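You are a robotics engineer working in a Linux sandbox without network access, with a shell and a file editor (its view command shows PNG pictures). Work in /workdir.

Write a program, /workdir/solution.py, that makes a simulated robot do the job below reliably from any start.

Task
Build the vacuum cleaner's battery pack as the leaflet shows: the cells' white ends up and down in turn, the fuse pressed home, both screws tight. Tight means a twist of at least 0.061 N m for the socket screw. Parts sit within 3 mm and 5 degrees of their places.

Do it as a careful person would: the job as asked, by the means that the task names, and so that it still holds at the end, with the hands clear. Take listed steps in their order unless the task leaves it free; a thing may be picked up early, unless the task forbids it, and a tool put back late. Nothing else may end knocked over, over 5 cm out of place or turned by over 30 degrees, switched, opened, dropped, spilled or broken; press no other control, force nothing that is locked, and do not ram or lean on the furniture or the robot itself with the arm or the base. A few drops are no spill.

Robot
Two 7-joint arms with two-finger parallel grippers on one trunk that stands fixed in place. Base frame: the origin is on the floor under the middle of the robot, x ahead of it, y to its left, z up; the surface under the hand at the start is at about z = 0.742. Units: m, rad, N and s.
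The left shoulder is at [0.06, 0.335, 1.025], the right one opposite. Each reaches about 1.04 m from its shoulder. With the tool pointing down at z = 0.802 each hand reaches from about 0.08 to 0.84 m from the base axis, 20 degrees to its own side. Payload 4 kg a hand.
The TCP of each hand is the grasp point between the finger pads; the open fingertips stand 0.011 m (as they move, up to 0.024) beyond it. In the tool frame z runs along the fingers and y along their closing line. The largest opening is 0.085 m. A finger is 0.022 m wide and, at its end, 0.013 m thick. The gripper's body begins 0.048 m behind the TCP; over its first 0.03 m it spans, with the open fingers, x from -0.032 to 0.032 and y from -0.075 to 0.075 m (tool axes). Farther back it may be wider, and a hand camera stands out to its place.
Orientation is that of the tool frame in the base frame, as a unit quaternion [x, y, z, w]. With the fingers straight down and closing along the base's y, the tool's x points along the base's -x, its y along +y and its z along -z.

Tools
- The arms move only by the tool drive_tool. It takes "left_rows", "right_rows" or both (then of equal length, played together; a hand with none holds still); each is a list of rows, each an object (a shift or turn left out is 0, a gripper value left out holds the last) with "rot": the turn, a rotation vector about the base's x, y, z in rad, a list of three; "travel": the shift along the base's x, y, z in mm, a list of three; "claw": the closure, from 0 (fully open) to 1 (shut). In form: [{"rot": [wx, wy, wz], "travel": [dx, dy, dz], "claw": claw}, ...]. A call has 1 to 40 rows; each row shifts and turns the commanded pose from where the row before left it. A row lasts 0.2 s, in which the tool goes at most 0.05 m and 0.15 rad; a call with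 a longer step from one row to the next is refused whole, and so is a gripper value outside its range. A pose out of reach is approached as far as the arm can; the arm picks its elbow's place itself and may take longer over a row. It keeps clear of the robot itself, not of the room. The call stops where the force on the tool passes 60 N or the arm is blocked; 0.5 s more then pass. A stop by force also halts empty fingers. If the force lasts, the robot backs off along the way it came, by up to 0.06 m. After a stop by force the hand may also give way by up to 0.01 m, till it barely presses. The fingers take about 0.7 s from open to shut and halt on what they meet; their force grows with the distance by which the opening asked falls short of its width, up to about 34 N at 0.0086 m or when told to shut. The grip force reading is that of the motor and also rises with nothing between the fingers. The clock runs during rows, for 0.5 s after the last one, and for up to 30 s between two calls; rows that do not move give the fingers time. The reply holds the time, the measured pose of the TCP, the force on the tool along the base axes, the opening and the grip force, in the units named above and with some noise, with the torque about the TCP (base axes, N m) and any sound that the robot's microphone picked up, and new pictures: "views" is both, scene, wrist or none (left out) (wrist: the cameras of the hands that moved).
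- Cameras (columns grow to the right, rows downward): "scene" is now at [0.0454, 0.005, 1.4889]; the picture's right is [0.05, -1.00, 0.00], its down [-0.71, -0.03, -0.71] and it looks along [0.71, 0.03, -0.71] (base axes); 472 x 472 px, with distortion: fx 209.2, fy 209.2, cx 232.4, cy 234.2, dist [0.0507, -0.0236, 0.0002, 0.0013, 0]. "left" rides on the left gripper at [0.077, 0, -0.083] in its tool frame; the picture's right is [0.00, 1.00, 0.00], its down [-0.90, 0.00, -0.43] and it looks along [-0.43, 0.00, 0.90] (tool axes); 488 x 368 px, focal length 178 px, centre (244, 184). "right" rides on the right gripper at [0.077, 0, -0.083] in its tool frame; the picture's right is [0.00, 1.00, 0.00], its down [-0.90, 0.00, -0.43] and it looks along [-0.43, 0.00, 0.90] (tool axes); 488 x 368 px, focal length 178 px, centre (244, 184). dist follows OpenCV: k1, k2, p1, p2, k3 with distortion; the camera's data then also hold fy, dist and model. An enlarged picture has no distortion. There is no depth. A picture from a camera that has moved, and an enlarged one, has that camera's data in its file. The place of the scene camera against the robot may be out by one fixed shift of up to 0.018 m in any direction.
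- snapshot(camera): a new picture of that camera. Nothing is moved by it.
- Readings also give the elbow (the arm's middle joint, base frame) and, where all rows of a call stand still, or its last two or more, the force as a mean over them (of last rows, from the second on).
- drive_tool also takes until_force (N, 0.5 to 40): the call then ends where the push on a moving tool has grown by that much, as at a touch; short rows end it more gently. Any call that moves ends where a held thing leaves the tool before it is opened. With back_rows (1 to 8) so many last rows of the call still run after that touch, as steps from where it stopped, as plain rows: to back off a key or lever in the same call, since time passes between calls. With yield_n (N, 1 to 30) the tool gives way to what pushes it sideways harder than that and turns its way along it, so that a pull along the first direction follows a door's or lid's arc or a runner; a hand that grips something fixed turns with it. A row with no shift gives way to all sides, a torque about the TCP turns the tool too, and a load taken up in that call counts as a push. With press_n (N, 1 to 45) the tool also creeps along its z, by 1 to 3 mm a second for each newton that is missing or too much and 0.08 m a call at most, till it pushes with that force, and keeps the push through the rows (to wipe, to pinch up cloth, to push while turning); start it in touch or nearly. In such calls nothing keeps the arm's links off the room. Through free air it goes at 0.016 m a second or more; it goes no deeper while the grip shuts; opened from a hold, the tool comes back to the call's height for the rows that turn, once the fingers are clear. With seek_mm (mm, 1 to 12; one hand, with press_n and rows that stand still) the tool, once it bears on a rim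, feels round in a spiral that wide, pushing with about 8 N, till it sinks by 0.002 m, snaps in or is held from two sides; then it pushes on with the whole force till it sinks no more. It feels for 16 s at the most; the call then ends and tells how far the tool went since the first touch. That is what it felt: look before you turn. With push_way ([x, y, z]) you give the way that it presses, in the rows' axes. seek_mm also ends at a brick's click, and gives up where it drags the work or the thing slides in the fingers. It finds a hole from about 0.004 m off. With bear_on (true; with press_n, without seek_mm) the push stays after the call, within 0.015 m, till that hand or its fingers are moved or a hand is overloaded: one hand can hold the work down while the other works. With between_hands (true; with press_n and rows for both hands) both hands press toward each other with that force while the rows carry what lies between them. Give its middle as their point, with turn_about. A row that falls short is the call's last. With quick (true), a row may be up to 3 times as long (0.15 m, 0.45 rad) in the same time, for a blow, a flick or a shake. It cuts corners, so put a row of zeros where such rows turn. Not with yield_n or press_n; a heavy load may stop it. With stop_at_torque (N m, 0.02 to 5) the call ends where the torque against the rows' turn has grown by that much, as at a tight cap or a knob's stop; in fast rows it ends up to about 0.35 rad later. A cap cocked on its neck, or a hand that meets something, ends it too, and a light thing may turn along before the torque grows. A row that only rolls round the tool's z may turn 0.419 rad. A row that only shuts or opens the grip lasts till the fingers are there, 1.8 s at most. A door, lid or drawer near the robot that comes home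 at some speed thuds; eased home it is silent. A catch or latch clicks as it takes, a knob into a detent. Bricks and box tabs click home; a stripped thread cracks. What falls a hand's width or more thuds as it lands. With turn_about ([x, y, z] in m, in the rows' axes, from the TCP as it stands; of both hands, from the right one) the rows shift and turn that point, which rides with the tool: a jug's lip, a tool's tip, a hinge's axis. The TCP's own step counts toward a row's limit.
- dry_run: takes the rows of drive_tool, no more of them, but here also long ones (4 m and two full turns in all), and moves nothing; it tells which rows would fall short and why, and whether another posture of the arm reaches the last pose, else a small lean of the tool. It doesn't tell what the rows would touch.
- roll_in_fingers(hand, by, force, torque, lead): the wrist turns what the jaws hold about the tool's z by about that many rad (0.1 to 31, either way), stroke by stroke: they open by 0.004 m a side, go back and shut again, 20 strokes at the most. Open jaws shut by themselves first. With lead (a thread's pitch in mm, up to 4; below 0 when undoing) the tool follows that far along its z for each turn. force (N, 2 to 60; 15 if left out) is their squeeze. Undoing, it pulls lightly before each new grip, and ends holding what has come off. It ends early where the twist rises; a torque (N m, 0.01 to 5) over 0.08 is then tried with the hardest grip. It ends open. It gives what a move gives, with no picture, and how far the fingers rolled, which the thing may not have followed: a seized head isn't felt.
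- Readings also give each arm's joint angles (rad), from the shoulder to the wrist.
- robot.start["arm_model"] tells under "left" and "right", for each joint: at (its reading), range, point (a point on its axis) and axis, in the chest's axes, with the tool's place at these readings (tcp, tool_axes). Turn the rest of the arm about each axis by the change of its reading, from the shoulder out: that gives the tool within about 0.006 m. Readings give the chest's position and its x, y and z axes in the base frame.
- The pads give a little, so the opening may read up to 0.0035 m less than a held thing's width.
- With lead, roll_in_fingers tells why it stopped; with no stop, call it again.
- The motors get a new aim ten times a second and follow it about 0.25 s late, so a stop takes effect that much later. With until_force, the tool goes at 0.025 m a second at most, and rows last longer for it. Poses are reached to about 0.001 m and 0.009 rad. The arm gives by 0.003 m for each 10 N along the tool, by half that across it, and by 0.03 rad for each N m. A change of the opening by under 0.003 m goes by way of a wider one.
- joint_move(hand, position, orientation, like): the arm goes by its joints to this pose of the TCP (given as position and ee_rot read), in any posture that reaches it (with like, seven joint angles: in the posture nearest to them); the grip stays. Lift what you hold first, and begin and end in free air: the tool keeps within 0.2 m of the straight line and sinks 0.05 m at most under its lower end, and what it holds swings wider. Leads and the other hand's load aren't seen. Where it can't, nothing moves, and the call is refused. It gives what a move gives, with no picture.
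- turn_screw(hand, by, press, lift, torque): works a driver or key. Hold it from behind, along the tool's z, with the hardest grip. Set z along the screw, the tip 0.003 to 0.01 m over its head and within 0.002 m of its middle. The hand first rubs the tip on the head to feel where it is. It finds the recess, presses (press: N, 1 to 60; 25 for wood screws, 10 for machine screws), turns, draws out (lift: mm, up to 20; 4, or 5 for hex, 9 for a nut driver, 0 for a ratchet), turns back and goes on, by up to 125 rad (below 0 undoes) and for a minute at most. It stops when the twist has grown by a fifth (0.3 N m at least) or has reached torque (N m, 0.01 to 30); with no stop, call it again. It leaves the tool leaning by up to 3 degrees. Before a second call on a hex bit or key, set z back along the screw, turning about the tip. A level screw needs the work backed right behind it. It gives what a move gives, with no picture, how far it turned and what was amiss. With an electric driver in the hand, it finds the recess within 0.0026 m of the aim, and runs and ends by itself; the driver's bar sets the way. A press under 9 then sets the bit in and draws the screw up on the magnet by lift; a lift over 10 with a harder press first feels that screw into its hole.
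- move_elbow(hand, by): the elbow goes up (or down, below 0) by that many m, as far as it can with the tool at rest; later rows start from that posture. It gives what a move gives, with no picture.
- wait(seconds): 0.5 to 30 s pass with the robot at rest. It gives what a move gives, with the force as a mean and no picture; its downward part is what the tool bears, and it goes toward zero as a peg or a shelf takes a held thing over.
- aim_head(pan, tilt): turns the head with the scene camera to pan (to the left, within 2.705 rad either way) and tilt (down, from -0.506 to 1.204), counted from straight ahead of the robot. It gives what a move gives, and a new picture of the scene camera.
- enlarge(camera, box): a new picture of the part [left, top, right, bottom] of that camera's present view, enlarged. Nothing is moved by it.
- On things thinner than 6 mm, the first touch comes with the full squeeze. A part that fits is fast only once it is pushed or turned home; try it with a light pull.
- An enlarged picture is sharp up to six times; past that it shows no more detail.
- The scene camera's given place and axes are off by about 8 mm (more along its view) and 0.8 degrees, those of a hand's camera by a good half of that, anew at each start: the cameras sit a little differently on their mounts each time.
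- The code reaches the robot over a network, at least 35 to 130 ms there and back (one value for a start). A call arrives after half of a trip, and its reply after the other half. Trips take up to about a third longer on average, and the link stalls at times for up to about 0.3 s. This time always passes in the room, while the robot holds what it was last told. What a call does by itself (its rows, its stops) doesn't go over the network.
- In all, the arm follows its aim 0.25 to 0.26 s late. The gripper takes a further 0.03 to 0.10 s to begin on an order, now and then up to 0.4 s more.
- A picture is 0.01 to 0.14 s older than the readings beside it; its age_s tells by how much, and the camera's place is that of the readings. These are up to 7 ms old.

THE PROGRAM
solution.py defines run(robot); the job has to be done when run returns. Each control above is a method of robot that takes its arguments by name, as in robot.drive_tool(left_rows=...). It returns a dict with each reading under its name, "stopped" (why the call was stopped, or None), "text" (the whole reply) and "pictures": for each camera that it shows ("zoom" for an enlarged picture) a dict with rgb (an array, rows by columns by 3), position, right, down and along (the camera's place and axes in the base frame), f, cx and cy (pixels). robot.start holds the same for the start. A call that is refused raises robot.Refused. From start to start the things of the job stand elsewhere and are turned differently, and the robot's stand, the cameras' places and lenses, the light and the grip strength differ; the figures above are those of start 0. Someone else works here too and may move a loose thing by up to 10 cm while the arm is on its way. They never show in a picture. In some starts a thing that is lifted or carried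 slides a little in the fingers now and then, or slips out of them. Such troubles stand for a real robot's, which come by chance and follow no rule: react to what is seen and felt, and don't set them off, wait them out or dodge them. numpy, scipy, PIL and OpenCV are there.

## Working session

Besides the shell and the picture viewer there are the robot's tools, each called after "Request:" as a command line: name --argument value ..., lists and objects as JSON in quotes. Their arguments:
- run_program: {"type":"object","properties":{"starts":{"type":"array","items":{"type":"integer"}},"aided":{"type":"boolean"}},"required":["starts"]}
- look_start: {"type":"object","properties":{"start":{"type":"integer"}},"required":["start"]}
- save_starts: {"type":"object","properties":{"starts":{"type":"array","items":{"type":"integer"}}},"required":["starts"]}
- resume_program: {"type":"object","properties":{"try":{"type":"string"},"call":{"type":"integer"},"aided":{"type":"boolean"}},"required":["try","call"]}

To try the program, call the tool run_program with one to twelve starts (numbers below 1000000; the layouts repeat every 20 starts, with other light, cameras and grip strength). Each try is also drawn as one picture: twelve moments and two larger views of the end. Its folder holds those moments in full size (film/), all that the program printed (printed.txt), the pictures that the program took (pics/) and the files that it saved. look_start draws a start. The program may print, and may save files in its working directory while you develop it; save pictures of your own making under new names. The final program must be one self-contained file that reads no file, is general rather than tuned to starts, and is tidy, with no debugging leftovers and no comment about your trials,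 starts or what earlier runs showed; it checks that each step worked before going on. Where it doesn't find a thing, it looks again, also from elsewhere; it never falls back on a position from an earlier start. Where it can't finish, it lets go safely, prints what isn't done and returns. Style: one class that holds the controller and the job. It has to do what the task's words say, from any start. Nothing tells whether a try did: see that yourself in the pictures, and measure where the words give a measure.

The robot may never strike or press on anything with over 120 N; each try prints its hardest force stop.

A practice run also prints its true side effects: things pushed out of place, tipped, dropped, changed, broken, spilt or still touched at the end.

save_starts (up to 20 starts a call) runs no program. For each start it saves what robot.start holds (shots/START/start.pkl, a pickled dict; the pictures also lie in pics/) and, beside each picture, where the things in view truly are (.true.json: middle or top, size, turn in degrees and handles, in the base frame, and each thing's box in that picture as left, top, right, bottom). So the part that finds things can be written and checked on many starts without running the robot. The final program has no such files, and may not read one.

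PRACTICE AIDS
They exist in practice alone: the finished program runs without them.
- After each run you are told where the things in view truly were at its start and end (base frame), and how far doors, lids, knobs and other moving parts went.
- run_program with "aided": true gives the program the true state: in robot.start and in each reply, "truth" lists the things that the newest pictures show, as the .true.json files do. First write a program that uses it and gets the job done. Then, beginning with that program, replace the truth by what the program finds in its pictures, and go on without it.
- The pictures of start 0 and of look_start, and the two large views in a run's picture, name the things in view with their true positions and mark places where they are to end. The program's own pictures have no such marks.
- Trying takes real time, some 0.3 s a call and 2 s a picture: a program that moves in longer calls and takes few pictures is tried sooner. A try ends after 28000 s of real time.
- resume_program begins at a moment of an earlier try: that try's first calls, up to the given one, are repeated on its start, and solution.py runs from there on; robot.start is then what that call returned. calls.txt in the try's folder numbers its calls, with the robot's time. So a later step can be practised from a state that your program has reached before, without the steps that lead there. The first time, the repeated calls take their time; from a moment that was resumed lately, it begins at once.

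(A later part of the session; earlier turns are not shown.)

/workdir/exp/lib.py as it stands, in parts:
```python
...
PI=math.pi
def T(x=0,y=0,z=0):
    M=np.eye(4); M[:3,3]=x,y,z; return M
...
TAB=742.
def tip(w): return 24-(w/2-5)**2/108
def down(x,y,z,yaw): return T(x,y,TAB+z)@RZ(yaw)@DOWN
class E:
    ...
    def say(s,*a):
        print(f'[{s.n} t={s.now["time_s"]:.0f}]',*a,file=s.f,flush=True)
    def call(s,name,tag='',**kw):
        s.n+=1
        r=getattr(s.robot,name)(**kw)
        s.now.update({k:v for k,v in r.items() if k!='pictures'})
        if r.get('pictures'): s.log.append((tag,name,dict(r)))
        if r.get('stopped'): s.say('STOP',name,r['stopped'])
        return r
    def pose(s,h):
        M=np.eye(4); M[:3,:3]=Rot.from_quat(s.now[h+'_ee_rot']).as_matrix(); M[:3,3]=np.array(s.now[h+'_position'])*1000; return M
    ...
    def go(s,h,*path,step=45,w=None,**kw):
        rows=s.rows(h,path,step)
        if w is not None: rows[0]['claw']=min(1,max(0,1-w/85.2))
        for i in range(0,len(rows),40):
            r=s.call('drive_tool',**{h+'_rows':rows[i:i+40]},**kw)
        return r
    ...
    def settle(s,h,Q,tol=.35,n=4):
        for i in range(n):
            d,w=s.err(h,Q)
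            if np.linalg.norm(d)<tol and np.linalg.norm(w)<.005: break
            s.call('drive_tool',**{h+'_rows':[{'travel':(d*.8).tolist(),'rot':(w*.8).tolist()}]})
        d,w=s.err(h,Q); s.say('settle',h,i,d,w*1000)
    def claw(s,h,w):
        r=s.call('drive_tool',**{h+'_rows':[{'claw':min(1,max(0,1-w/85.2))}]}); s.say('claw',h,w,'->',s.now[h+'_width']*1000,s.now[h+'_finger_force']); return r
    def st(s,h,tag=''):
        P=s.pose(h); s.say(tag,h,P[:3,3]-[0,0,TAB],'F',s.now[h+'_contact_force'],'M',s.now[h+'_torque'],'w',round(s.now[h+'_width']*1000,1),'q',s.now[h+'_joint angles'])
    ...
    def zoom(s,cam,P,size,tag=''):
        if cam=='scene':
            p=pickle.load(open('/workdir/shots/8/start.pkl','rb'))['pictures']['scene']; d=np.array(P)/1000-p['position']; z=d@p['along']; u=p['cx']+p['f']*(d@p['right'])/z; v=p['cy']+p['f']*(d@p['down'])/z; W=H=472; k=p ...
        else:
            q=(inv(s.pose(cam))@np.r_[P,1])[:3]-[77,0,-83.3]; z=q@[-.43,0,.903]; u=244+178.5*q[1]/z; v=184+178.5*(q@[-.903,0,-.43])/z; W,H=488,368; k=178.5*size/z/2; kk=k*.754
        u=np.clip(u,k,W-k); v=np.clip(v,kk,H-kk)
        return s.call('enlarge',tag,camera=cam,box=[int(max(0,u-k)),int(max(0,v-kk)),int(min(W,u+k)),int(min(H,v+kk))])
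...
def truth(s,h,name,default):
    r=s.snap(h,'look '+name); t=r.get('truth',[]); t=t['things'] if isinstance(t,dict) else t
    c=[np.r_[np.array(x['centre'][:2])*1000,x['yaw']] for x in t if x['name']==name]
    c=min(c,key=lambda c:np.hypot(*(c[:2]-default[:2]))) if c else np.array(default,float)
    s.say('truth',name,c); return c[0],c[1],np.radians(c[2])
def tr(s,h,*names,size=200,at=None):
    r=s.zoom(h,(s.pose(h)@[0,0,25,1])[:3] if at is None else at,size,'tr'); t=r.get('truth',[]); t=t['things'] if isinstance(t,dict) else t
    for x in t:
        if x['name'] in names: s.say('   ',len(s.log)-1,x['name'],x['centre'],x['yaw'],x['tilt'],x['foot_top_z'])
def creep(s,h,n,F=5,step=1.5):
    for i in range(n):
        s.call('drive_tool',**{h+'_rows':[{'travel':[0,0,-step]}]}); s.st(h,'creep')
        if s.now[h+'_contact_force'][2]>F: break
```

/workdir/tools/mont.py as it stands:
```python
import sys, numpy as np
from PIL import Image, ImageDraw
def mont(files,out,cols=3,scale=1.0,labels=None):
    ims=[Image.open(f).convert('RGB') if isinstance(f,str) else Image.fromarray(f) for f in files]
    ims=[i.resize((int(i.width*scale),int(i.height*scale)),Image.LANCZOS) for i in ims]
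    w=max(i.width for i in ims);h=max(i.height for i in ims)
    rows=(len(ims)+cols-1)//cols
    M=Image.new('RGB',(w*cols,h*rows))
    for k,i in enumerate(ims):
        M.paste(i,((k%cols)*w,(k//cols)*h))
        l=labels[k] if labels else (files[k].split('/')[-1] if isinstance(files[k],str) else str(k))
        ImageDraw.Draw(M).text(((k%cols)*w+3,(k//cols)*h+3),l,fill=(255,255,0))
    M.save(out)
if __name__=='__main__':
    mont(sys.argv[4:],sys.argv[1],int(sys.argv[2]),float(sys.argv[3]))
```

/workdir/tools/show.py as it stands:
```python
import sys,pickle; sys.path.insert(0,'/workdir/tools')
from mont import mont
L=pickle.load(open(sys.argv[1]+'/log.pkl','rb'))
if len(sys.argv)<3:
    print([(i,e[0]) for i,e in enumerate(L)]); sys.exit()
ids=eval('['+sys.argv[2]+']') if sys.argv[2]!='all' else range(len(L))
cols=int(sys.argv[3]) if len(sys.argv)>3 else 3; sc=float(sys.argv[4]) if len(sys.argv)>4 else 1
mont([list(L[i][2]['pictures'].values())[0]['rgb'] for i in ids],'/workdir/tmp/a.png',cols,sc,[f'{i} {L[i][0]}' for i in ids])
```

```bash
cd /workdir && python tools/show.py runs/013_start8 0,2,5,8,10,11,12,13,14,15,16,17,18,21,23 5 0.66; tail -3 runs/013_start8/calls.txt; cat > exp/e4.py <<'EOF'
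def main(s):
    L,R='left','right'; BX,BY=495.5,55
    s.go(L,down(500,330,260,PI/2))
    for k,(sx,sy) in enumerate([(432,-76),(392,-83)]):
        s.go(R,down(sx,sy,200,-PI/2)); x,y,a=truth(s,R,'socket screw',[sx,sy,0])
        G=down(x,y,15.5+tip(8.5),-PI/2)
        s.go(R,T(z=15)@G,w=20); s.settle(R,T(z=15)@G,tol=.6); s.go(R,G,step=8); s.settle(R,G); s.claw(R,0); s.st(R,'grip')
        s.go(R,T(z=130)@G); tr(s,R,'socket screw',size=60)
        P=down(BX,BY+(-75,75)[k],103+15.5+tip(8.5),-PI/2)
        s.go(R,T(z=25)@P); s.go(R,P,step=8); s.settle(R,P); s.st(R,'above'); tr(s,R,'socket screw','pack hood',size=60)
        creep(s,R,14,4,1.5); tr(s,R,'socket screw','pack hood',size=60)
        if k==0:
            for i in range(2):
                r=s.call('roll_in_fingers',hand=R,by=14,lead=0.8,force=15); s.say(r['text'][-500:].replace('\n',' | ')); s.st(R,'rolled'); tr(s,R,'socket screw','pack hood',size=60)
        else: s.claw(R,20)
        s.go(R,T(z=50)@P); tr(s,R,'socket screw','pack hood',at=[BX,P[1,3],TAB+105],size=60)
    s.say('DRIVER')
    s.go(R,down(682,-105,260,-PI/2),w=45); x,y,a=truth(s,R,'hex screwdriver',[682,-105,0])
    G=down(x,y,153-42+tip(25),-PI/2)
    s.go(R,T(z=60)@G); s.settle(R,T(z=60)@G,tol=.6); s.go(R,G,step=15); s.settle(R,G); s.claw(R,0); s.st(R,'grip')
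    s.go(R,T(z=20)@G,step=8); s.go(R,T(z=150)@G); tr(s,R,'hex screwdriver',size=120,at=(s.pose(R)@[0,0,90,1])[:3])
    for k in(0,1):
        P=down(BX,BY+(-75,75)[k],118+5+103+tip(25),-PI/2)
        s.go(R,T(z=25)@P); s.go(R,P,step=8); s.settle(R,P); s.st(R,'above'); tr(s,R,'socket screw','hex screwdriver',size=60,at=[BX,P[1,3],TAB+118])
        for i in range(4):
            r=s.call('turn_screw',hand=R,by=125,press=10,lift=5,torque=0.15); s.say(r['text'][-600:].replace('\n',' | '),[k for k in r if not k.startswith(('left','right'))]); s.st(R,'turned'); tr(s,R,'socket screw','hex screwdriver',size=60,at=[BX,P[1,3],TAB+108])
            if r['stopped']: break
        s.go(R,T(z=25)@P)
EOF
cat exp/lib.py exp/e4.py > solution.py; python tools/mock.py 8
```

```text
453 421.0 s drive_tool
454 422.1 s drive_tool
455 422.2 s enlarge
mock ok
```

View /workdir/tmp/a.png

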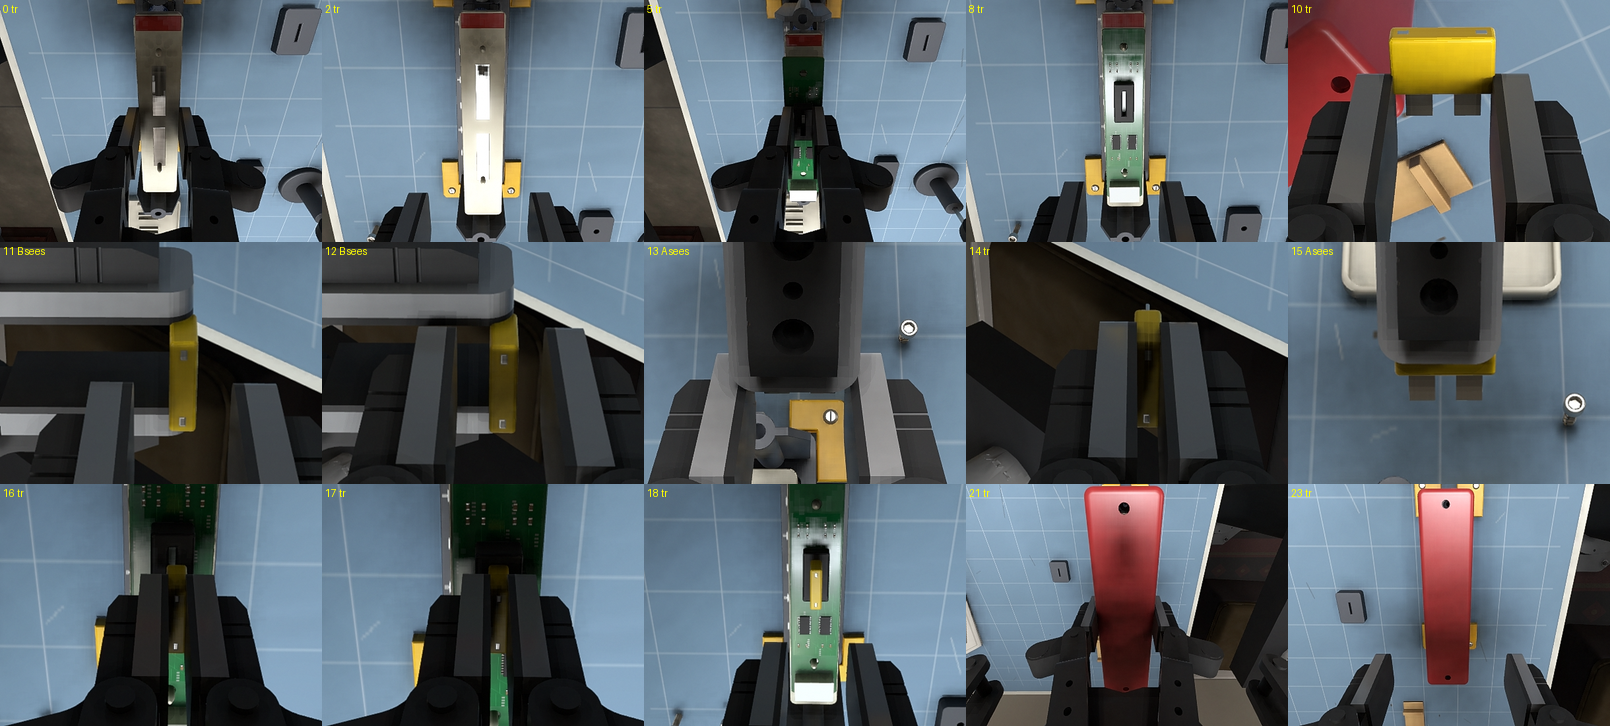

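Request:
resume_program --try "runs/013_start8" --call 455 --aided true

```text
start 8: the program ran to its end; ended at 739 s after 100 calls; force stops 0; side effects: pk driver is still touched; picture: runs/014_start8/film.png
truly, at the start (base frame, m): lower cell carrier middle [0.393, 0.296, 0.748], turned -91.0 degrees; pack cell middle [0.478, -0.152, 0.755], turned -90.0 degrees; pack cell middle [0.478, -0.185, 0.755], turned -90.0 degrees; pack cell middle [0.478, -0.218, 0.755], turned -90.0 degrees; pack cell middle [0.478, -0.251, 0.755], turned -90.0 degrees; pack cell middle [0.479, -0.284, 0.755], turned -90.0 degrees; pack cell middle [0.479, -0.317, 0.755], turned -90.0 degrees; upper cell carrier middle [0.402, 0.028, 0.75], turned -116.0 degrees; protection board middle [0.501, 0.288, 0.747], turned 96.0 degrees; pack hood middle [0.643, 0.309, 0.787], turned -81.0 degrees; pack fuse middle [0.676, 0.189, 0.744], turned 62.0 degrees; socket screw middle [0.392, -0.083, 0.752], turned 54.0 degrees; socket screw middle [0.432, -0.076, 0.752], turned 46.0 degrees; board rest middle [0.55, 0.295, 0.748], turned -90.0 degrees; pack base middle [0.495, 0.062, 0.79], turned -90.0 degrees; fuse block middle [0.615, 0.095, 0.747], turned -90.0 degrees
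truly, at the end (base frame, m): lower cell carrier middle [0.494, 0.055, 0.752], turned -90.0 degrees; pack cell middle [0.494, 0.108, 0.781], turned 1.0 degrees; upper cell carrier middle [0.494, 0.055, 0.815], turned -89.0 degrees; pack hood middle [0.494, 0.055, 0.797], turned -90.0 degrees; pack fuse middle [0.494, 0.069, 0.828], turned 91.0 degrees; socket screw middle [0.494, 0.131, 0.841], turned 57.0 degrees; hex screwdriver middle [0.495, 0.126, 0.951], turned -68.0 degrees; board rest middle [0.55, 0.295, 0.748], turned -90.0 degrees; pack base middle [0.495, 0.062, 0.79], turned -90.0 degrees; fuse block middle [0.615, 0.095, 0.747], turned -90.0 degrees; screw block middle [0.605, -0.095, 0.748], turned -90.0 degrees; screwdriver stand middle [0.683, -0.106, 0.765], turned -77.0 degrees; leaflet middle [0.896, 0.063, 0.875], turned -98.0 degrees
```

```bash
cd /workdir; d=$(ls -d runs/* | tail -1); cat $d/out.txt | grep -v "settle" | sed 's/ q \[.*//; s/.*head pan, tilt[^|]*|//' | cut -c1-520; python tools/show.py $d
```

```text
[3 t=427] truth socket screw [432. -76.  46.]
[14 t=436] claw right 0 -> 8.1 25.0
[14 t=436] grip right [432.2 -76.5  39.4] F [0.1, 0.5, 0.7] M [0.01, 0.04, 0.01] w 8.1
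[16 t=437]     1 socket screw [0.392, -0.083, 0.752] 54.0 0 [0.742, 0.763]
[16 t=437]     1 socket screw [0.431, -0.074, 0.882] 46.0 2 [0.871, 0.892]
[22 t=442] above right [496.1 -20.5 142.7] F [1.1, 0.0, 0.3] M [0.05, 0.02, -0.03] w 8.1
[23 t=442]     2 pack hood [0.496, 0.055, 0.797] -90.0 0 [0.752, 0.841]
[23 t=442]     2 socket screw [0.392, -0.083, 0.752] 54.0 0 [0.742, 0.763]
[23 t=442]     2 socket screw [0.496, -0.02, 0.856] 46.0 2 [0.845, 0.866]
[24 t=443] creep right [494.8 -19.4 141.8] F [-0.8, -1.4, 0.1] M [-0.05, 0.04, 0.01] w 8.1
[25 t=444] creep right [494.9 -19.2 140.1] F [-0.6, 0.1, -1.2] M [0.01, 0.01, 0.02] w 8.1
[26 t=444] creep right [494.9 -19.1 138.7] F [0.3, -0.4, 1.5] M [-0.01, 0.0, -0.01] w 8.1
[27 t=445] creep right [494.9 -19.1 138.7] F [-0.4, -0.3, 4.6] M [-0.02, 0.01, -0.01] w 8.1
[28 t=445]     3 pack hood [0.496, 0.055, 0.797] -90.0 0 [0.752, 0.841]
[28 t=445]     3 socket screw [0.392, -0.083, 0.752] 54.0 0 [0.742, 0.763]
[28 t=445]     3 socket screw [0.495, -0.019, 0.852] 46.0 2 [0.841, 0.862]
 fingers rolled: 13.998 | strokes: 6
[29 t=503] rolled right [494.1 -20.7 127.8] F [0.9, 0.5, -0.2] M [-0.02, 0.0, 0.02] w 14.5
[30 t=503]     4 pack hood [0.495, 0.054, 0.797] -90.0 0 [0.752, 0.841]
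[30 t=503]     4 socket screw [0.392, -0.083, 0.752] 54.0 0 [0.742, 0.763]
[30 t=503]     4 socket screw [0.495, -0.02, 0.839] -22.0 0 [0.829, 0.85]
 fingers rolled: 13.998 | strokes: 6
[31 t=561] rolled right [495.5 -20.8 126.6] F [0.1, -0.4, -0.1] M [0.01, 0.0, -0.04] w 13.7
[32 t=561]     5 pack hood [0.495, 0.054, 0.797] -90.0 0 [0.752, 0.841]
[32 t=561]     5 socket screw [0.392, -0.083, 0.752] 54.0 0 [0.742, 0.763]
[32 t=561]     5 socket screw [0.495, -0.021, 0.838] -104.0 0 [0.827, 0.848]
[34 t=566]     6 pack hood [0.495, 0.054, 0.797] -90.0 0 [0.752, 0.841]
[34 t=566]     6 socket screw [0.392, -0.083, 0.752] 54.0 0 [0.742, 0.763]
[34 t=566]     6 socket screw [0.495, -0.021, 0.838] -104.0 0 [0.827, 0.848]
[36 t=567] truth socket screw [392. -83.  54.]
[47 t=577] claw right 0 -> 8.5 24.8
[47 t=577] grip right [392.8 -82.3  38.2] F [0.4, 0.3, 0.2] M [-0.02, 0.0, 0.0] w 8.5
[49 t=578]     8 socket screw [0.391, -0.085, 0.884] 54.0 4 [0.873, 0.895]
[49 t=578]     8 socket screw [0.495, -0.021, 0.838] -104.0 0 [0.827, 0.848]
[53 t=583] above right [495.4 130.  142.2] F [0.5, 0.9, 0.4] M [-0.01, 0.02, -0.03] w 8.5
[54 t=583]     9 pack hood [0.495, 0.054, 0.797] -90.0 0 [0.752, 0.841]
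[54 t=583]     9 socket screw [0.495, 0.129, 0.857] 54.0 4 [0.846, 0.868]
[54 t=583]     9 socket screw [0.495, -0.021, 0.838] -104.0 0 [0.827, 0.848]
[55 t=583] creep right [495.4 130.1 141.1] F [0.2, -0.2, 0.1] M [-0.03, 0.0, -0.01] w 8.5
[56 t=584] creep right [495.6 130.  138.7] F [0.6, 0.2, 0.1] M [0.02, -0.05, -0.01] w 8.5
[57 t=585] creep right [495.4 130.3 137.9] F [0.5, 0.8, 0.1] M [-0.01, 0.04, -0.02] w 8.5
[58 t=586] creep right [495.6 130.  136.8] F [0.5, 0.1, -0.3] M [0.01, 0.06, 0.0] w 8.5
[59 t=586] creep right [494.7 130.  134.8] F [-0.8, 0.7, 0.3] M [0.0, -0.07, 0.0] w 8.5
[60 t=587] creep right [494.9 130.1 134.7] F [0.3, 0.2, 2.1] M [-0.01, -0.02, -0.01] w 8.5
[61 t=588] creep right [494.9 130.3 134.6] F [-0.7, -1.7, 5.2] M [-0.1, -0.03, 0.02] w 8.5
[62 t=588]     10 pack hood [0.495, 0.054, 0.797] -90.0 0 [0.752, 0.841]
[62 t=588]     10 socket screw [0.494, 0.129, 0.849] 54.0 4 [0.838, 0.86]
[62 t=588]     10 socket screw [0.495, -0.02, 0.838] -104.0 0 [0.827, 0.848]
[63 t=589] claw right 20 -> 19.900000000000002 0.1
[65 t=590]     11 pack hood [0.495, 0.054, 0.797] -90.0 0 [0.752, 0.841]
[65 t=590]     11 socket screw [0.495, 0.13, 0.841] 53.0 0 [0.83, 0.851]
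[65 t=590]     11 socket screw [0.495, -0.02, 0.838] -104.0 0 [0.827, 0.848]
[65 t=590] DRIVER
[67 t=592] truth hex screwdriver [ 682. -105.  -77.]
[77 t=601] claw right 0 -> 24.400000000000002 24.8
[77 t=601] grip right [ 681.9 -104.6  133.8] F [-0.3, 0.6, 0.8] M [-0.01, 0.02, -0.03] w 24.4
[80 t=604]     13 hex screwdriver [0.685, -0.108, 0.953] -69.0 1 [0.881, 1.026]
[86 t=610] above right [495.8 -18.8 252.3] F [-0.7, 1.6, 17.5] M [0.14, 0.16, -0.03] w 23.4
[87 t=610]     14 socket screw [0.495, -0.021, 0.837] -104.0 0 [0.827, 0.848]
[87 t=610]     14 hex screwdriver [0.496, -0.02, 0.92] -69.0 1 [0.847, 0.993]
[88 t=663] STOP turn_screw the bit has found no recess
 turned: 0.0 | stopped: the bit has found no recess ['stopped', 'text', 'time_s', 'chest position', 'chest axes', 'head pan, tilt', 'turned', 'truth', 'pictures']
[88 t=663] turned right [496.2 -22.3 254.9] F [0.3, 0.1, 5.4] M [-0.06, 0.01, 0.01] w 23.4
[89 t=663]     15 socket screw [0.496, -0.02, 0.837] 92.0 0 [0.827, 0.848]
[89 t=663]     15 hex screwdriver [0.495, -0.023, 0.92] 77.0 1 [0.847, 0.993]
[96 t=673] above right [495.7 129.8 250.2] F [0.3, 1.0, 25.8] M [-0.12, 0.16, -0.01] w 23.4
[97 t=673]     16 socket screw [0.496, 0.13, 0.84] 54.0 0 [0.83, 0.851]
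[97 t=673]     16 socket screw [0.496, -0.02, 0.837] 72.0 0 [0.827, 0.848]
[97 t=673]     16 hex screwdriver [0.495, 0.127, 0.923] -67.0 2 [0.85, 0.996]
[98 t=736] STOP turn_screw the bit has found no recess
 turned: 0.0 | stopped: the bit has found no recess ['stopped', 'text', 'time_s', 'chest position', 'chest axes', 'head pan, tilt', 'turned', 'truth', 'pictures']
[98 t=736] turned right [496.1 127.4 239.7] F [1.0, -0.4, -0.8] M [-0.01, 0.0, 0.04] w 23.4
[99 t=736]     17 socket screw [0.494, 0.131, 0.841] 57.0 0 [0.83, 0.851]
[99 t=736]     17 socket screw [0.495, -0.019, 0.837] 72.0 0 [0.827, 0.848]
[99 t=736]     17 hex screwdriver [0.498, 0.127, 0.914] 26.0 2 [0.841, 0.988]
[(0, 'look socket screw'), (1, 'tr'), (2, 'tr'), (3, 'tr'), (4, 'tr'), (5, 'tr'), (6, 'tr'), (7, 'look socket screw'), (8, 'tr'), (9, 'tr'), (10, 'tr'), (11, 'tr'), (12, 'look hex screwdriver'), (13, 'tr'), (14, 'tr'), (15, 'tr'), (16, 'tr'), (17, 'tr')]
```

```bash
cd /workdir && python tools/show.py runs/014_start8 1,2,4,6,8,11,12,13,14,15,16,17 4 0.8
```

```text
(no output)
```

View /workdir/tmp/a.png

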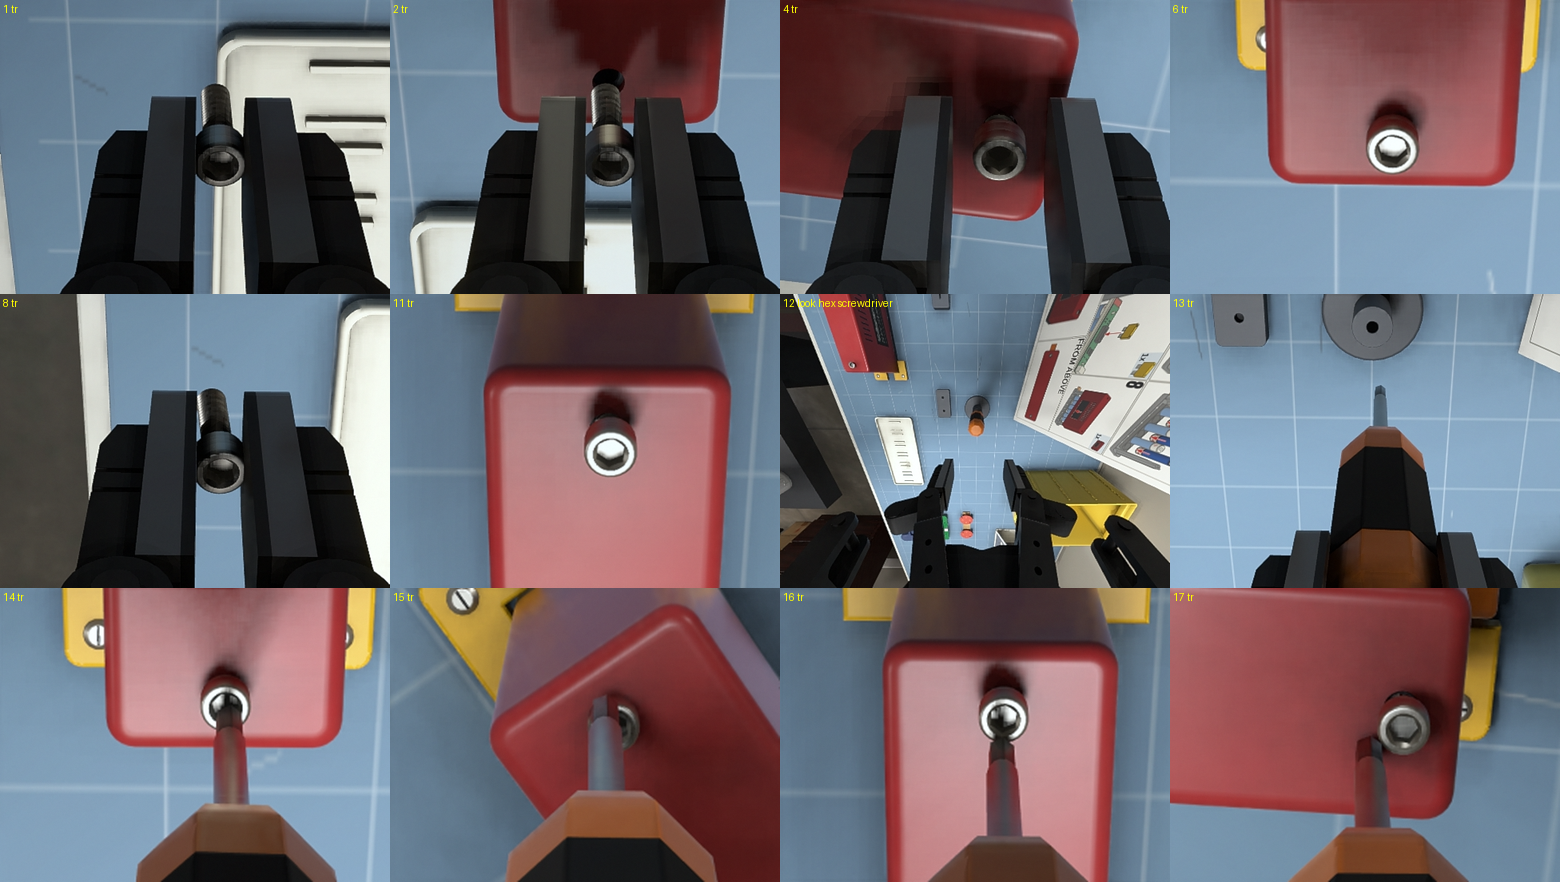

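```bash
cd /workdir && cat > exp/e5.py <<'EOF'
def get(s,h,name,at,size=150):
    r=s.zoom(h,at,size,'get '+name); t=r.get('truth',[]); t=t['things'] if isinstance(t,dict) else t
    c=[x for x in t if x['name']==name]
    if not c: return dict(centre=np.array(at)/1000,foot_top_z=[at[2]/1000]*2)
    x=min(c,key=lambda x:np.linalg.norm(np.array(x['centre'])*1000-at)); s.say('   ',len(s.log)-1,{k:v for k,v in x.items() if k not in('box','size')}); return x
def main(s):
    L,R='left','right'; BX,BY=495.5,54.7
    s.go(L,down(500,330,260,PI/2))
    for k,(sx,sy) in enumerate([(432,-76),(392,-83)]):
        s.go(R,down(sx,sy,200,-PI/2))
        G=down(sx,sy,15.5+tip(8.5),-PI/2)
        s.go(R,T(z=15)@G,w=20); s.settle(R,T(z=15)@G,tol=.6,n=2); s.go(R,G,step=8); s.settle(R,G,n=2); s.claw(R,0)
        s.go(R,T(z=130)@G)
        P=down(BX,BY+(-75,75)[k],103+15.5+tip(8.5),-PI/2)
        s.go(R,T(z=25)@P); s.go(R,P,step=8); s.settle(R,P)
        s.go(R,T(z=-14)@P,step=2,until_force=3); s.st(R,'touch')
        if s.pose(R)[2,3]>P[2,3]-6: r=s.call('drive_tool',right_rows=[{}],press_n=4,seek_mm=3); s.st(R,'seek'); s.say(r['text'][-300:].replace('\n',' | '))
        s.claw(R,20); s.go(R,T(z=50)@P)
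    s.say('DRIVER')
    s.go(R,down(682,-105,260,-PI/2),w=45)
    G=down(681.5,-104.5,153-42+tip(25),np.radians(-69))
    s.go(R,T(z=60)@G); s.settle(R,T(z=60)@G,tol=.6); s.go(R,G,step=15); s.settle(R,G); s.claw(R,0); s.st(R,'grip')
    s.go(R,T(z=20)@G,step=8); get(s,R,'hex screwdriver',(s.pose(R)@[0,0,60,1])[:3]); s.st(R,'lift'); s.go(R,T(z=150)@G); get(s,R,'hex screwdriver',(s.pose(R)@[0,0,60,1])[:3]); s.st(R,'lift')
    for k in(0,1):
        P=down(BX,BY+(-75,75)[k],290,-PI/2 if k==0 else -PI/2)
        s.go(R,P); s.settle(R,P); x=get(s,R,'hex screwdriver',(s.pose(R)@[0,0,60,1])[:3]); s.st(R,'over')
        sc=get(s,R,'socket screw',[BX,P[1,3],TAB+100])
        H=s.pose(R); c=np.array(x['centre'])*1000; g=(H@[0,0,5,1])[:3]; zt=x['foot_top_z'][0]*1000
        tp=c+(c-g)*(c[2]-zt)/(g[2]-c[2])*.5; tp[2]=zt
        tgt=np.r_[np.array(sc['centre'][:2])*1000,sc['foot_top_z'][1]*1000+5]
        Q=T(*(tgt-tp))@H; s.go(R,Q,step=10); s.settle(R,Q); s.st(R,'above'); s.zoom(R,tgt,40,'tip')
        for i in range(3):
            r=s.call('turn_screw',hand=R,by=125 if k==0 else 10,press=10,lift=5,torque=0.12); s.say(r['text'][-600:].replace('\n',' | ')); s.st(R,'turned'); get(s,R,'socket screw',tgt,40)
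            if r['stopped'] or k: break
        if k==1:
            for j in range(9):
                q7=s.now['right_joint angles'][6]; back=int((q7+2.9)/(PI/3))*PI/3
                s.go(R,T(z=6)@s.pose(R))
                if back>0: s.call('drive_tool',right_rows=[{'rot':[0,0,back/14]}]*14)
                s.go(R,T(z=-12)@s.pose(R),step=2,until_force=5); s.st(R,'in')
                r=s.call('drive_tool',right_rows=[{'rot':[0,0,-5.236/14]}]*14,press_n=8,stop_at_torque=.1); s.st(R,'stroke'); get(s,R,'socket screw',tgt,40)
                if r['stopped']: break
            if s.now['right_joint angles'][6]>1:
                s.go(R,T(z=6)@s.pose(R)); s.call('drive_tool',right_rows=[{'rot':[0,0,PI/10]}]*10); s.go(R,T(z=-12)@s.pose(R),step=2,until_force=5)
            for j in range(18):
                r=s.call('drive_tool',right_rows=[{'rot':[0,0,-.1]},{},{},{}],press_n=8); s.st(R,'tq'); s.say(r['text'].split('head pan')[1][20:200].replace('\n',' | '))
            get(s,R,'socket screw',tgt,40)
        s.go(R,T(z=30)@s.pose(R))
EOF
cat exp/lib.py exp/e5.py > solution.py; python tools/mock.py 8
```

```text
mock ok
```

Request:
resume_program --try "runs/013_start8" --call 455 --aided true

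```text
start 8: the program ran to its end; ended at 648 s after 74 calls; force stops 0; side effects: pk driver is still touched; picture: runs/015_start8/film.png
truly, at the start (base frame, m): lower cell carrier middle [0.393, 0.296, 0.748], turned -91.0 degrees; pack cell middle [0.478, -0.152, 0.755], turned -90.0 degrees; pack cell middle [0.478, -0.185, 0.755], turned -90.0 degrees; pack cell middle [0.478, -0.218, 0.755], turned -90.0 degrees; pack cell middle [0.478, -0.251, 0.755], turned -90.0 degrees; pack cell middle [0.479, -0.284, 0.755], turned -90.0 degrees; pack cell middle [0.479, -0.317, 0.755], turned -90.0 degrees; upper cell carrier middle [0.402, 0.028, 0.75], turned -116.0 degrees; protection board middle [0.501, 0.288, 0.747], turned 96.0 degrees; pack hood middle [0.643, 0.309, 0.787], turned -81.0 degrees; pack fuse middle [0.676, 0.189, 0.744], turned 62.0 degrees; socket screw middle [0.392, -0.083, 0.752], turned 54.0 degrees; socket screw middle [0.432, -0.076, 0.752], turned 46.0 degrees; board rest middle [0.55, 0.295, 0.748], turned -90.0 degrees; pack base middle [0.495, 0.062, 0.79], turned -90.0 degrees; fuse block middle [0.615, 0.095, 0.747], turned -90.0 degrees
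truly, at the end (base frame, m): pack hood middle [0.495, 0.055, 0.797], turned -90.0 degrees; socket screw middle [0.495, 0.13, 0.841], turned 59.0 degrees; socket screw middle [0.495, -0.02, 0.836], turned 23.0 degrees; hex screwdriver middle [0.495, 0.042, 0.958], turned -1.0 degrees; pack base middle [0.495, 0.061, 0.79], turned -90.0 degrees; board rest middle [0.55, 0.295, 0.748], turned -90.0 degrees; fuse block middle [0.615, 0.095, 0.747], turned -90.0 degrees; screw block middle [0.605, -0.095, 0.748], turned -90.0 degrees; screwdriver stand middle [0.682, -0.107, 0.765], turned -77.0 degrees; new cell tray middle [0.478, -0.234, 0.747], turned -90.0 degrees; leaflet middle [0.896, 0.063, 0.875], turned -98.0 degrees
Traceback (most recent call last):
  File "solution.py", line 73, in run
    try: main(e)
         ~~~~^^^
  File "solution.py", line 115, in main
    s.go(R,P); s.settle(R,P); x=get(s,R,'hex screwdriver',(s.pose(R)@[0,0,60,1])[:3]); s.st(R,'over')
               ~~~~~~~~^^^^^
  File "solution.py", line 53, in settle
    s.call('drive_tool',**{h+'_rows':[{'travel':(d*.8).tolist(),'rot':(w*.8).tolist()}]})
    ~~~~~~^^^^^^^^^^^^^^^^^^^^^^^^^^^^^^^^^^^^^^^^^^^^^^^^^^^^^^^^^^^^^^^^^^^^^^^^^^^^^^^
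  File "solution.py", line 23, in call
    r=getattr(s.robot,name)(**kw)
Refused: row 1 steps farther than a row can; nothing moved
```

```bash
cd /workdir; d=$(ls -d runs/* | tail -1); cat $d/out.txt | grep -v "settle" | sed 's/ q \[.*,\(.*\)\]/ q7\1/; s/.*head pan, tilt[^|]*|//' | cut -c1-420 | grep -v '^\[[0-9]* t=[0-9]*\] *$'
```

```text
[9 t=434] claw right 0 -> 8.1 24.4
[17 t=445] STOP drive_tool stopped in row 8 (right hand): the force on the tool changed by as much as was asked; the commanded pose now lies on the row's line, as far along as the tool got
[17 t=445] touch right [495.4 -20.4 127.5] F [-0.9, -0.7, 0.0] M [-0.02, 0.02, 0.0] w 8.1 q7 0.585
[18 t=446] claw right 20 -> 20.400000000000002 0.0
[27 t=456] claw right 0 -> 8.0 24.7
[35 t=466] STOP drive_tool stopped in row 5 (right hand): the force on the tool changed by as much as was asked; the commanded pose now lies on the row's line, as far along as the tool got
[35 t=466] touch right [497.1 129.7 139.7] F [-0.5, -0.6, 0.6] M [-0.01, -0.03, 0.03] w 7.0 q7 0.506
[36 t=474] STOP drive_tool stopped in row 1 (right hand): it sank and bears again, or is held from two sides; the commanded pose is now the measured one
[36 t=474] seek right [495.6 130.  128.6] F [-0.8, 0.8, 0.5] M [0.04, 0.0, 0.0] w 7.0 q7 0.511
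 stopped in row 1 (right hand): it sank and bears again, or is held from two sides; the commanded pose is now the measured one
[37 t=475] claw right 20 -> 20.299999999999997 0.0
[38 t=476] DRIVER
[50 t=489] claw right 0 -> 24.9 25.4
[50 t=489] grip right [ 682.1 -104.4  135.2] F [-1.3, 0.9, 1.2] M [0.04, -0.02, 0.01] w 24.9 q7 1.363
[52 t=491]     0 {'name': 'hex screwdriver', 'centre': [0.682, -0.105, 0.842], 'yaw': -76.0, 'tilt': 1, 'foot_top_z': [0.769, 0.915]}
[52 t=491] lift right [ 681.7 -104.2  154.9] F [0.9, 0.0, 0.6] M [0.03, -0.05, 0.0] w 24.9 q7 1.386
[54 t=492]     1 {'name': 'hex screwdriver', 'centre': [0.681, -0.102, 0.971], 'yaw': -77.0, 'tilt': 1, 'foot_top_z': [0.899, 1.044]}
[54 t=492] lift right [ 681.2 -101.9  284.5] F [0.8, 0.0, -0.8] M [0.01, 0.08, 0.0] w 24.9 q7 1.524
[58 t=495]     2 {'name': 'hex screwdriver', 'centre': [0.496, -0.021, 0.977], 'yaw': -98.0, 'tilt': 1, 'foot_top_z': [0.904, 1.05]}
[58 t=495] over right [495.4 -20.2 290. ] F [-0.5, -0.6, -1.0] M [-0.03, 0.0, 0.03] w 24.9 q7 0.703
[59 t=495]     3 {'name': 'socket screw', 'centre': [0.496, -0.021, 0.841], 'yaw': 46.0, 'tilt': 0, 'foot_top_z': [0.83, 0.851]}
[64 t=500] above right [494.6 -19.6 240.8] F [-0.4, -0.3, -0.2] M [0.0, 0.01, 0.01] w 24.9 q7 0.677
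 turned: 12.113
[66 t=561] turned right [494.3 -21.8 237.7] F [0.2, -0.6, -1.6] M [-0.02, 0.02, 0.0] w 24.9 q7 -3.035
[67 t=561]     5 {'name': 'socket screw', 'centre': [0.495, -0.02, 0.839], 'yaw': 18.0, 'tilt': 0, 'foot_top_z': [0.828, 0.849]}
 turned: 15.848
[68 t=611] turned right [493.5 -21.3 235.8] F [0.0, -0.4, -1.1] M [0.01, 0.0, 0.0] w 24.9 q7 -2.883
[69 t=611]     6 {'name': 'socket screw', 'centre': [0.495, -0.02, 0.837], 'yaw': -149.0, 'tilt': 0, 'foot_top_z': [0.827, 0.848]}
[70 t=643] STOP turn_screw the twist has grown
 turned: 9.896 | stopped: the twist has grown
[70 t=643] turned right [494.4 -21.7 228.5] F [-0.5, -0.7, 0.3] M [0.03, -0.04, -0.01] w 24.9 q7 -2.375
[71 t=643]     7 {'name': 'socket screw', 'centre': [0.495, -0.02, 0.836], 'yaw': 23.0, 'tilt': 0, 'foot_top_z': [0.825, 0.846]}
```

```bash
cd /workdir
python - <<'EOF'
import pickle,numpy as np
for n in range(20):
    s=pickle.load(open(f'shots/{n}/start.pkl','rb'))
    print(n,s['left_position'],s['left_joint angles'],s['right_position'],s['right_joint angles'],s['head pan, tilt'])
print(s['arm_model']['right']['axis'], s['arm_model']['right']['point'])
print({k:v for k,v in s['pictures']['scene'].items() if k!='rgb'})
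print({k:v for k,v in s['pictures']['left'].items() if k!='rgb'})
L=pickle.load(open('runs/004_start8/log.pkl','rb'))
for e in L:
    for t in e[2]['truth'] if isinstance(e[2]['truth'],list) else e[2]['truth']['things']:
        if t['name']=='leaflet': print(t)
EOF
```

```text
0 [0.4169, 0.1937, 1.1003] [-0.075, 0.204, -0.55, 1.487, 0.106, 1.48, 2.667] [0.4936, -0.2277, 1.0611] [-0.428, 0.543, -1.121, 1.388, 0.485, 1.504, 2.478] [0.049, 0.784]
1 [0.4155, 0.1966, 1.0896] [-0.161, 0.215, -0.649, 1.522, 0.131, 1.449, 2.649] [0.4447, -0.1171, 1.0565] [0.063, 0.387, -0.654, 1.426, 0.236, 1.407, 2.421] [0.017, 1.03]
2 [0.4442, 0.1187, 1.0667] [0.12, 0.363, -0.559, 1.405, 0.19, 1.429, 2.464] [0.4905, -0.2344, 1.0558] [-0.469, 0.557, -1.171, 1.415, 0.51, 1.496, 2.461] [-0.099, 1.03]
3 [0.5306, 0.3345, 0.9964] [0.513, 0.504, 0.829, 1.499, -0.377, 1.304, -2.787] [0.3741, -0.0405, 1.0995] [0.74, 0.272, -0.003, 1.365, 0.0, 1.504, 2.4] [0.201, 1.119]
4 [0.4897, 0.2361, 1.0471] [-0.051, 0.349, -0.379, 1.456, 0.129, 1.363, 2.806] [0.5029, -0.206, 1.0113] [-0.312, 0.565, -0.974, 1.461, 0.469, 1.363, 2.457] [0.051, 0.986]
5 [0.4551, 0.0657, 1.0767] [0.372, 0.421, -0.349, 1.251, 0.14, 1.494, 2.438] [0.469, -0.2747, 1.0885] [-0.674, 0.597, -1.445, 1.415, 0.593, 1.628, 2.435] [-0.003, 0.99]
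6 [0.4917, 0.4038, 1.0239] [0.532, 0.466, 1.079, 1.555, -0.415, 1.372, -2.557] [0.4528, -0.0798, 1.0545] [0.379, 0.398, -0.284, 1.349, 0.11, 1.41, 2.48] [0.162, 0.984]
7 [0.4743, 0.2655, 1.0391] [-0.63, 0.6, -1.33, 1.525, 0.583, 1.473, 2.424] [0.4271, -0.1709, 1.0892] [-0.176, 0.297, -0.796, 1.461, 0.211, 1.471, 2.524] [0.161, 0.899]
8 [0.4806, 0.2533, 1.0141] [-0.14, 0.351, -0.442, 1.573, 0.155, 1.253, 2.813] [0.421, -0.185, 1.0766] [-0.349, 0.325, -0.998, 1.525, 0.274, 1.438, 2.48] [0.098, 0.909]
9 [0.4547, 0.2978, 1.0854] [-0.73, 0.428, -1.22, 1.478, 0.4, 1.513, 2.656] [0.4363, -0.1451, 1.0692] [-0.051, 0.34, -0.717, 1.459, 0.223, 1.424, 2.471] [0.253, 1.119]
10 [0.444, 0.1197, 1.0514] [0.113, 0.368, -0.562, 1.447, 0.197, 1.382, 2.459] [0.4764, -0.2619, 1.0146] [-0.599, 0.588, -1.246, 1.578, 0.565, 1.386, 2.438] [-0.122, 1.075]
11 [0.4489, 0.3068, 1.0928] [2.271, -0.763, 1.312, 1.529, 0.752, 1.777, 2.279] [0.4307, -0.1612, 1.0985] [-0.157, 0.319, -0.822, 1.41, 0.234, 1.51, 2.489] [0.232, 1.026]
12 [0.4159, 0.1957, 1.0986] [0.073, 0.18, -0.347, 1.501, 0.061, 1.471, 2.719] [0.5003, -0.2125, 1.0483] [-0.323, 0.524, -0.974, 1.386, 0.429, 1.452, 2.505] [0.213, 1.107]
13 [0.5166, 0.169, 1.0199] [-0.073, 0.531, -0.693, 1.358, 0.337, 1.37, 2.525] [0.4987, -0.2165, 1.0441] [-0.386, 0.565, -1.094, 1.405, 0.499, 1.466, 2.449] [-0.03, 1.168]
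14 [0.4191, 0.189, 1.0928] [-0.026, 0.211, -0.503, 1.499, 0.101, 1.457, 2.663] [0.4177, -0.1927, 1.0939] [-0.297, 0.262, -0.866, 1.497, 0.199, 1.473, 2.571] [0.082, 0.916]
15 [0.5336, 0.1028, 1.0147] [0.155, 0.602, -0.543, 1.21, 0.3, 1.408, 2.475] [0.4636, -0.2841, 1.0641] [-0.721, 0.59, -1.424, 1.504, 0.583, 1.545, 2.45] [-0.063, 1.126]
16 [0.4421, 0.3165, 1.0846] [-0.88, 0.564, -1.531, 1.52, 0.564, 1.592, 2.51] [0.4542, -0.0709, 1.0902] [0.386, 0.405, -0.312, 1.227, 0.122, 1.527, 2.463] [0.342, 0.977]
17 [0.4348, 0.1497, 1.0756] [0.145, 0.281, -0.408, 1.457, 0.112, 1.426, 2.587] [0.4749, -0.2643, 1.0082] [-0.613, 0.602, -1.264, 1.597, 0.583, 1.375, 2.424] [0.031, 0.984]
18 [0.5033, 0.205, 1.0489] [-0.225, 0.485, -0.815, 1.37, 0.351, 1.433, 2.562] [0.5162, -0.1693, 1.0219] [-0.091, 0.536, -0.723, 1.354, 0.351, 1.381, 2.515] [0.154, 0.824]
19 [0.475, 0.2637, 1.0305] [-0.346, 0.368, -0.709, 1.552, 0.244, 1.312, 2.749] [0.4392, -0.1363, 1.094] [0.038, 0.332, -0.625, 1.368, 0.192, 1.501, 2.491] [0.229, 0.934]
[[0.0, 0.0, 1.0], [-0.0387, 0.9993, 0.0], [-0.3248, -0.0126, -0.9457], [-0.5839, 0.7893, 0.19], [-0.7941, -0.6039, 0.0686], [-0.6053, 0.796, 0.0001], [-0.0003, -0.0003, 1.0]] [[0.06, -0.33, -0.1284], [0.0602, -0.3354, 0.0], [0.1288, -0.3391, 0.199], [0.1934, -0.3314, 0.3991], [0.3552, -0.2005, 0.386], [0.4392, -0.1364, 0.3788], [0.4391, -0.1362, 0.2113]]
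{'position': array([0.0322, 0.0205, 1.4745]), 'right': array([ 0.2259, -0.9742,  0.    ]), 'down': array([-0.7831, -0.1815, -0.5949]), 'along': array([ 0.5795,  0.1343, -0.8038]), 'f': 230.3, 'cx': 232.4, 'cy': 234.2, 'fy': 230.3, 'dist': array([ 0.0507, -0.0236,  0.0002,  0.0013,  0.    ]), 'model': 'radial', 'age_s': 0.028}
{'position': array([0.3976, 0.264 , 1.1143]), 'right': array([-0.0014,  1.    ,  0.0014]), 'down': array([9.028e-01, 7.000e-04, 4.301e-01]), 'along': array([ 0.4301,  0.0019, -0.9028]), 'f': 178.5, 'cx': 244.0, 'cy': 184.0, 'age_s': 0.026}
```

```bash
cd /workdir && python - <<'EOF'
import sys; sys.path.insert(0,'tools')
import pickle,cv2,numpy as np
from mont import mont
L=pickle.load(open('runs/006_start8/log.pkl','rb'))
g=lambda L,i: list(L[i][2]['pictures'].values())[0]['rgb']
gam=lambda a:(255*(a/255.)**0.6).astype(np.uint8)
ims=[gam(g(L,i)) for i in (12,15,17,19)]
M=pickle.load(open('runs/015_start8/log.pkl','rb'))
ims+=[gam(g(M,i)) for i in (1,4)]
mont(ims,'tmp/a.png',3,1.0)
EOF
```

```text
(no output)
```

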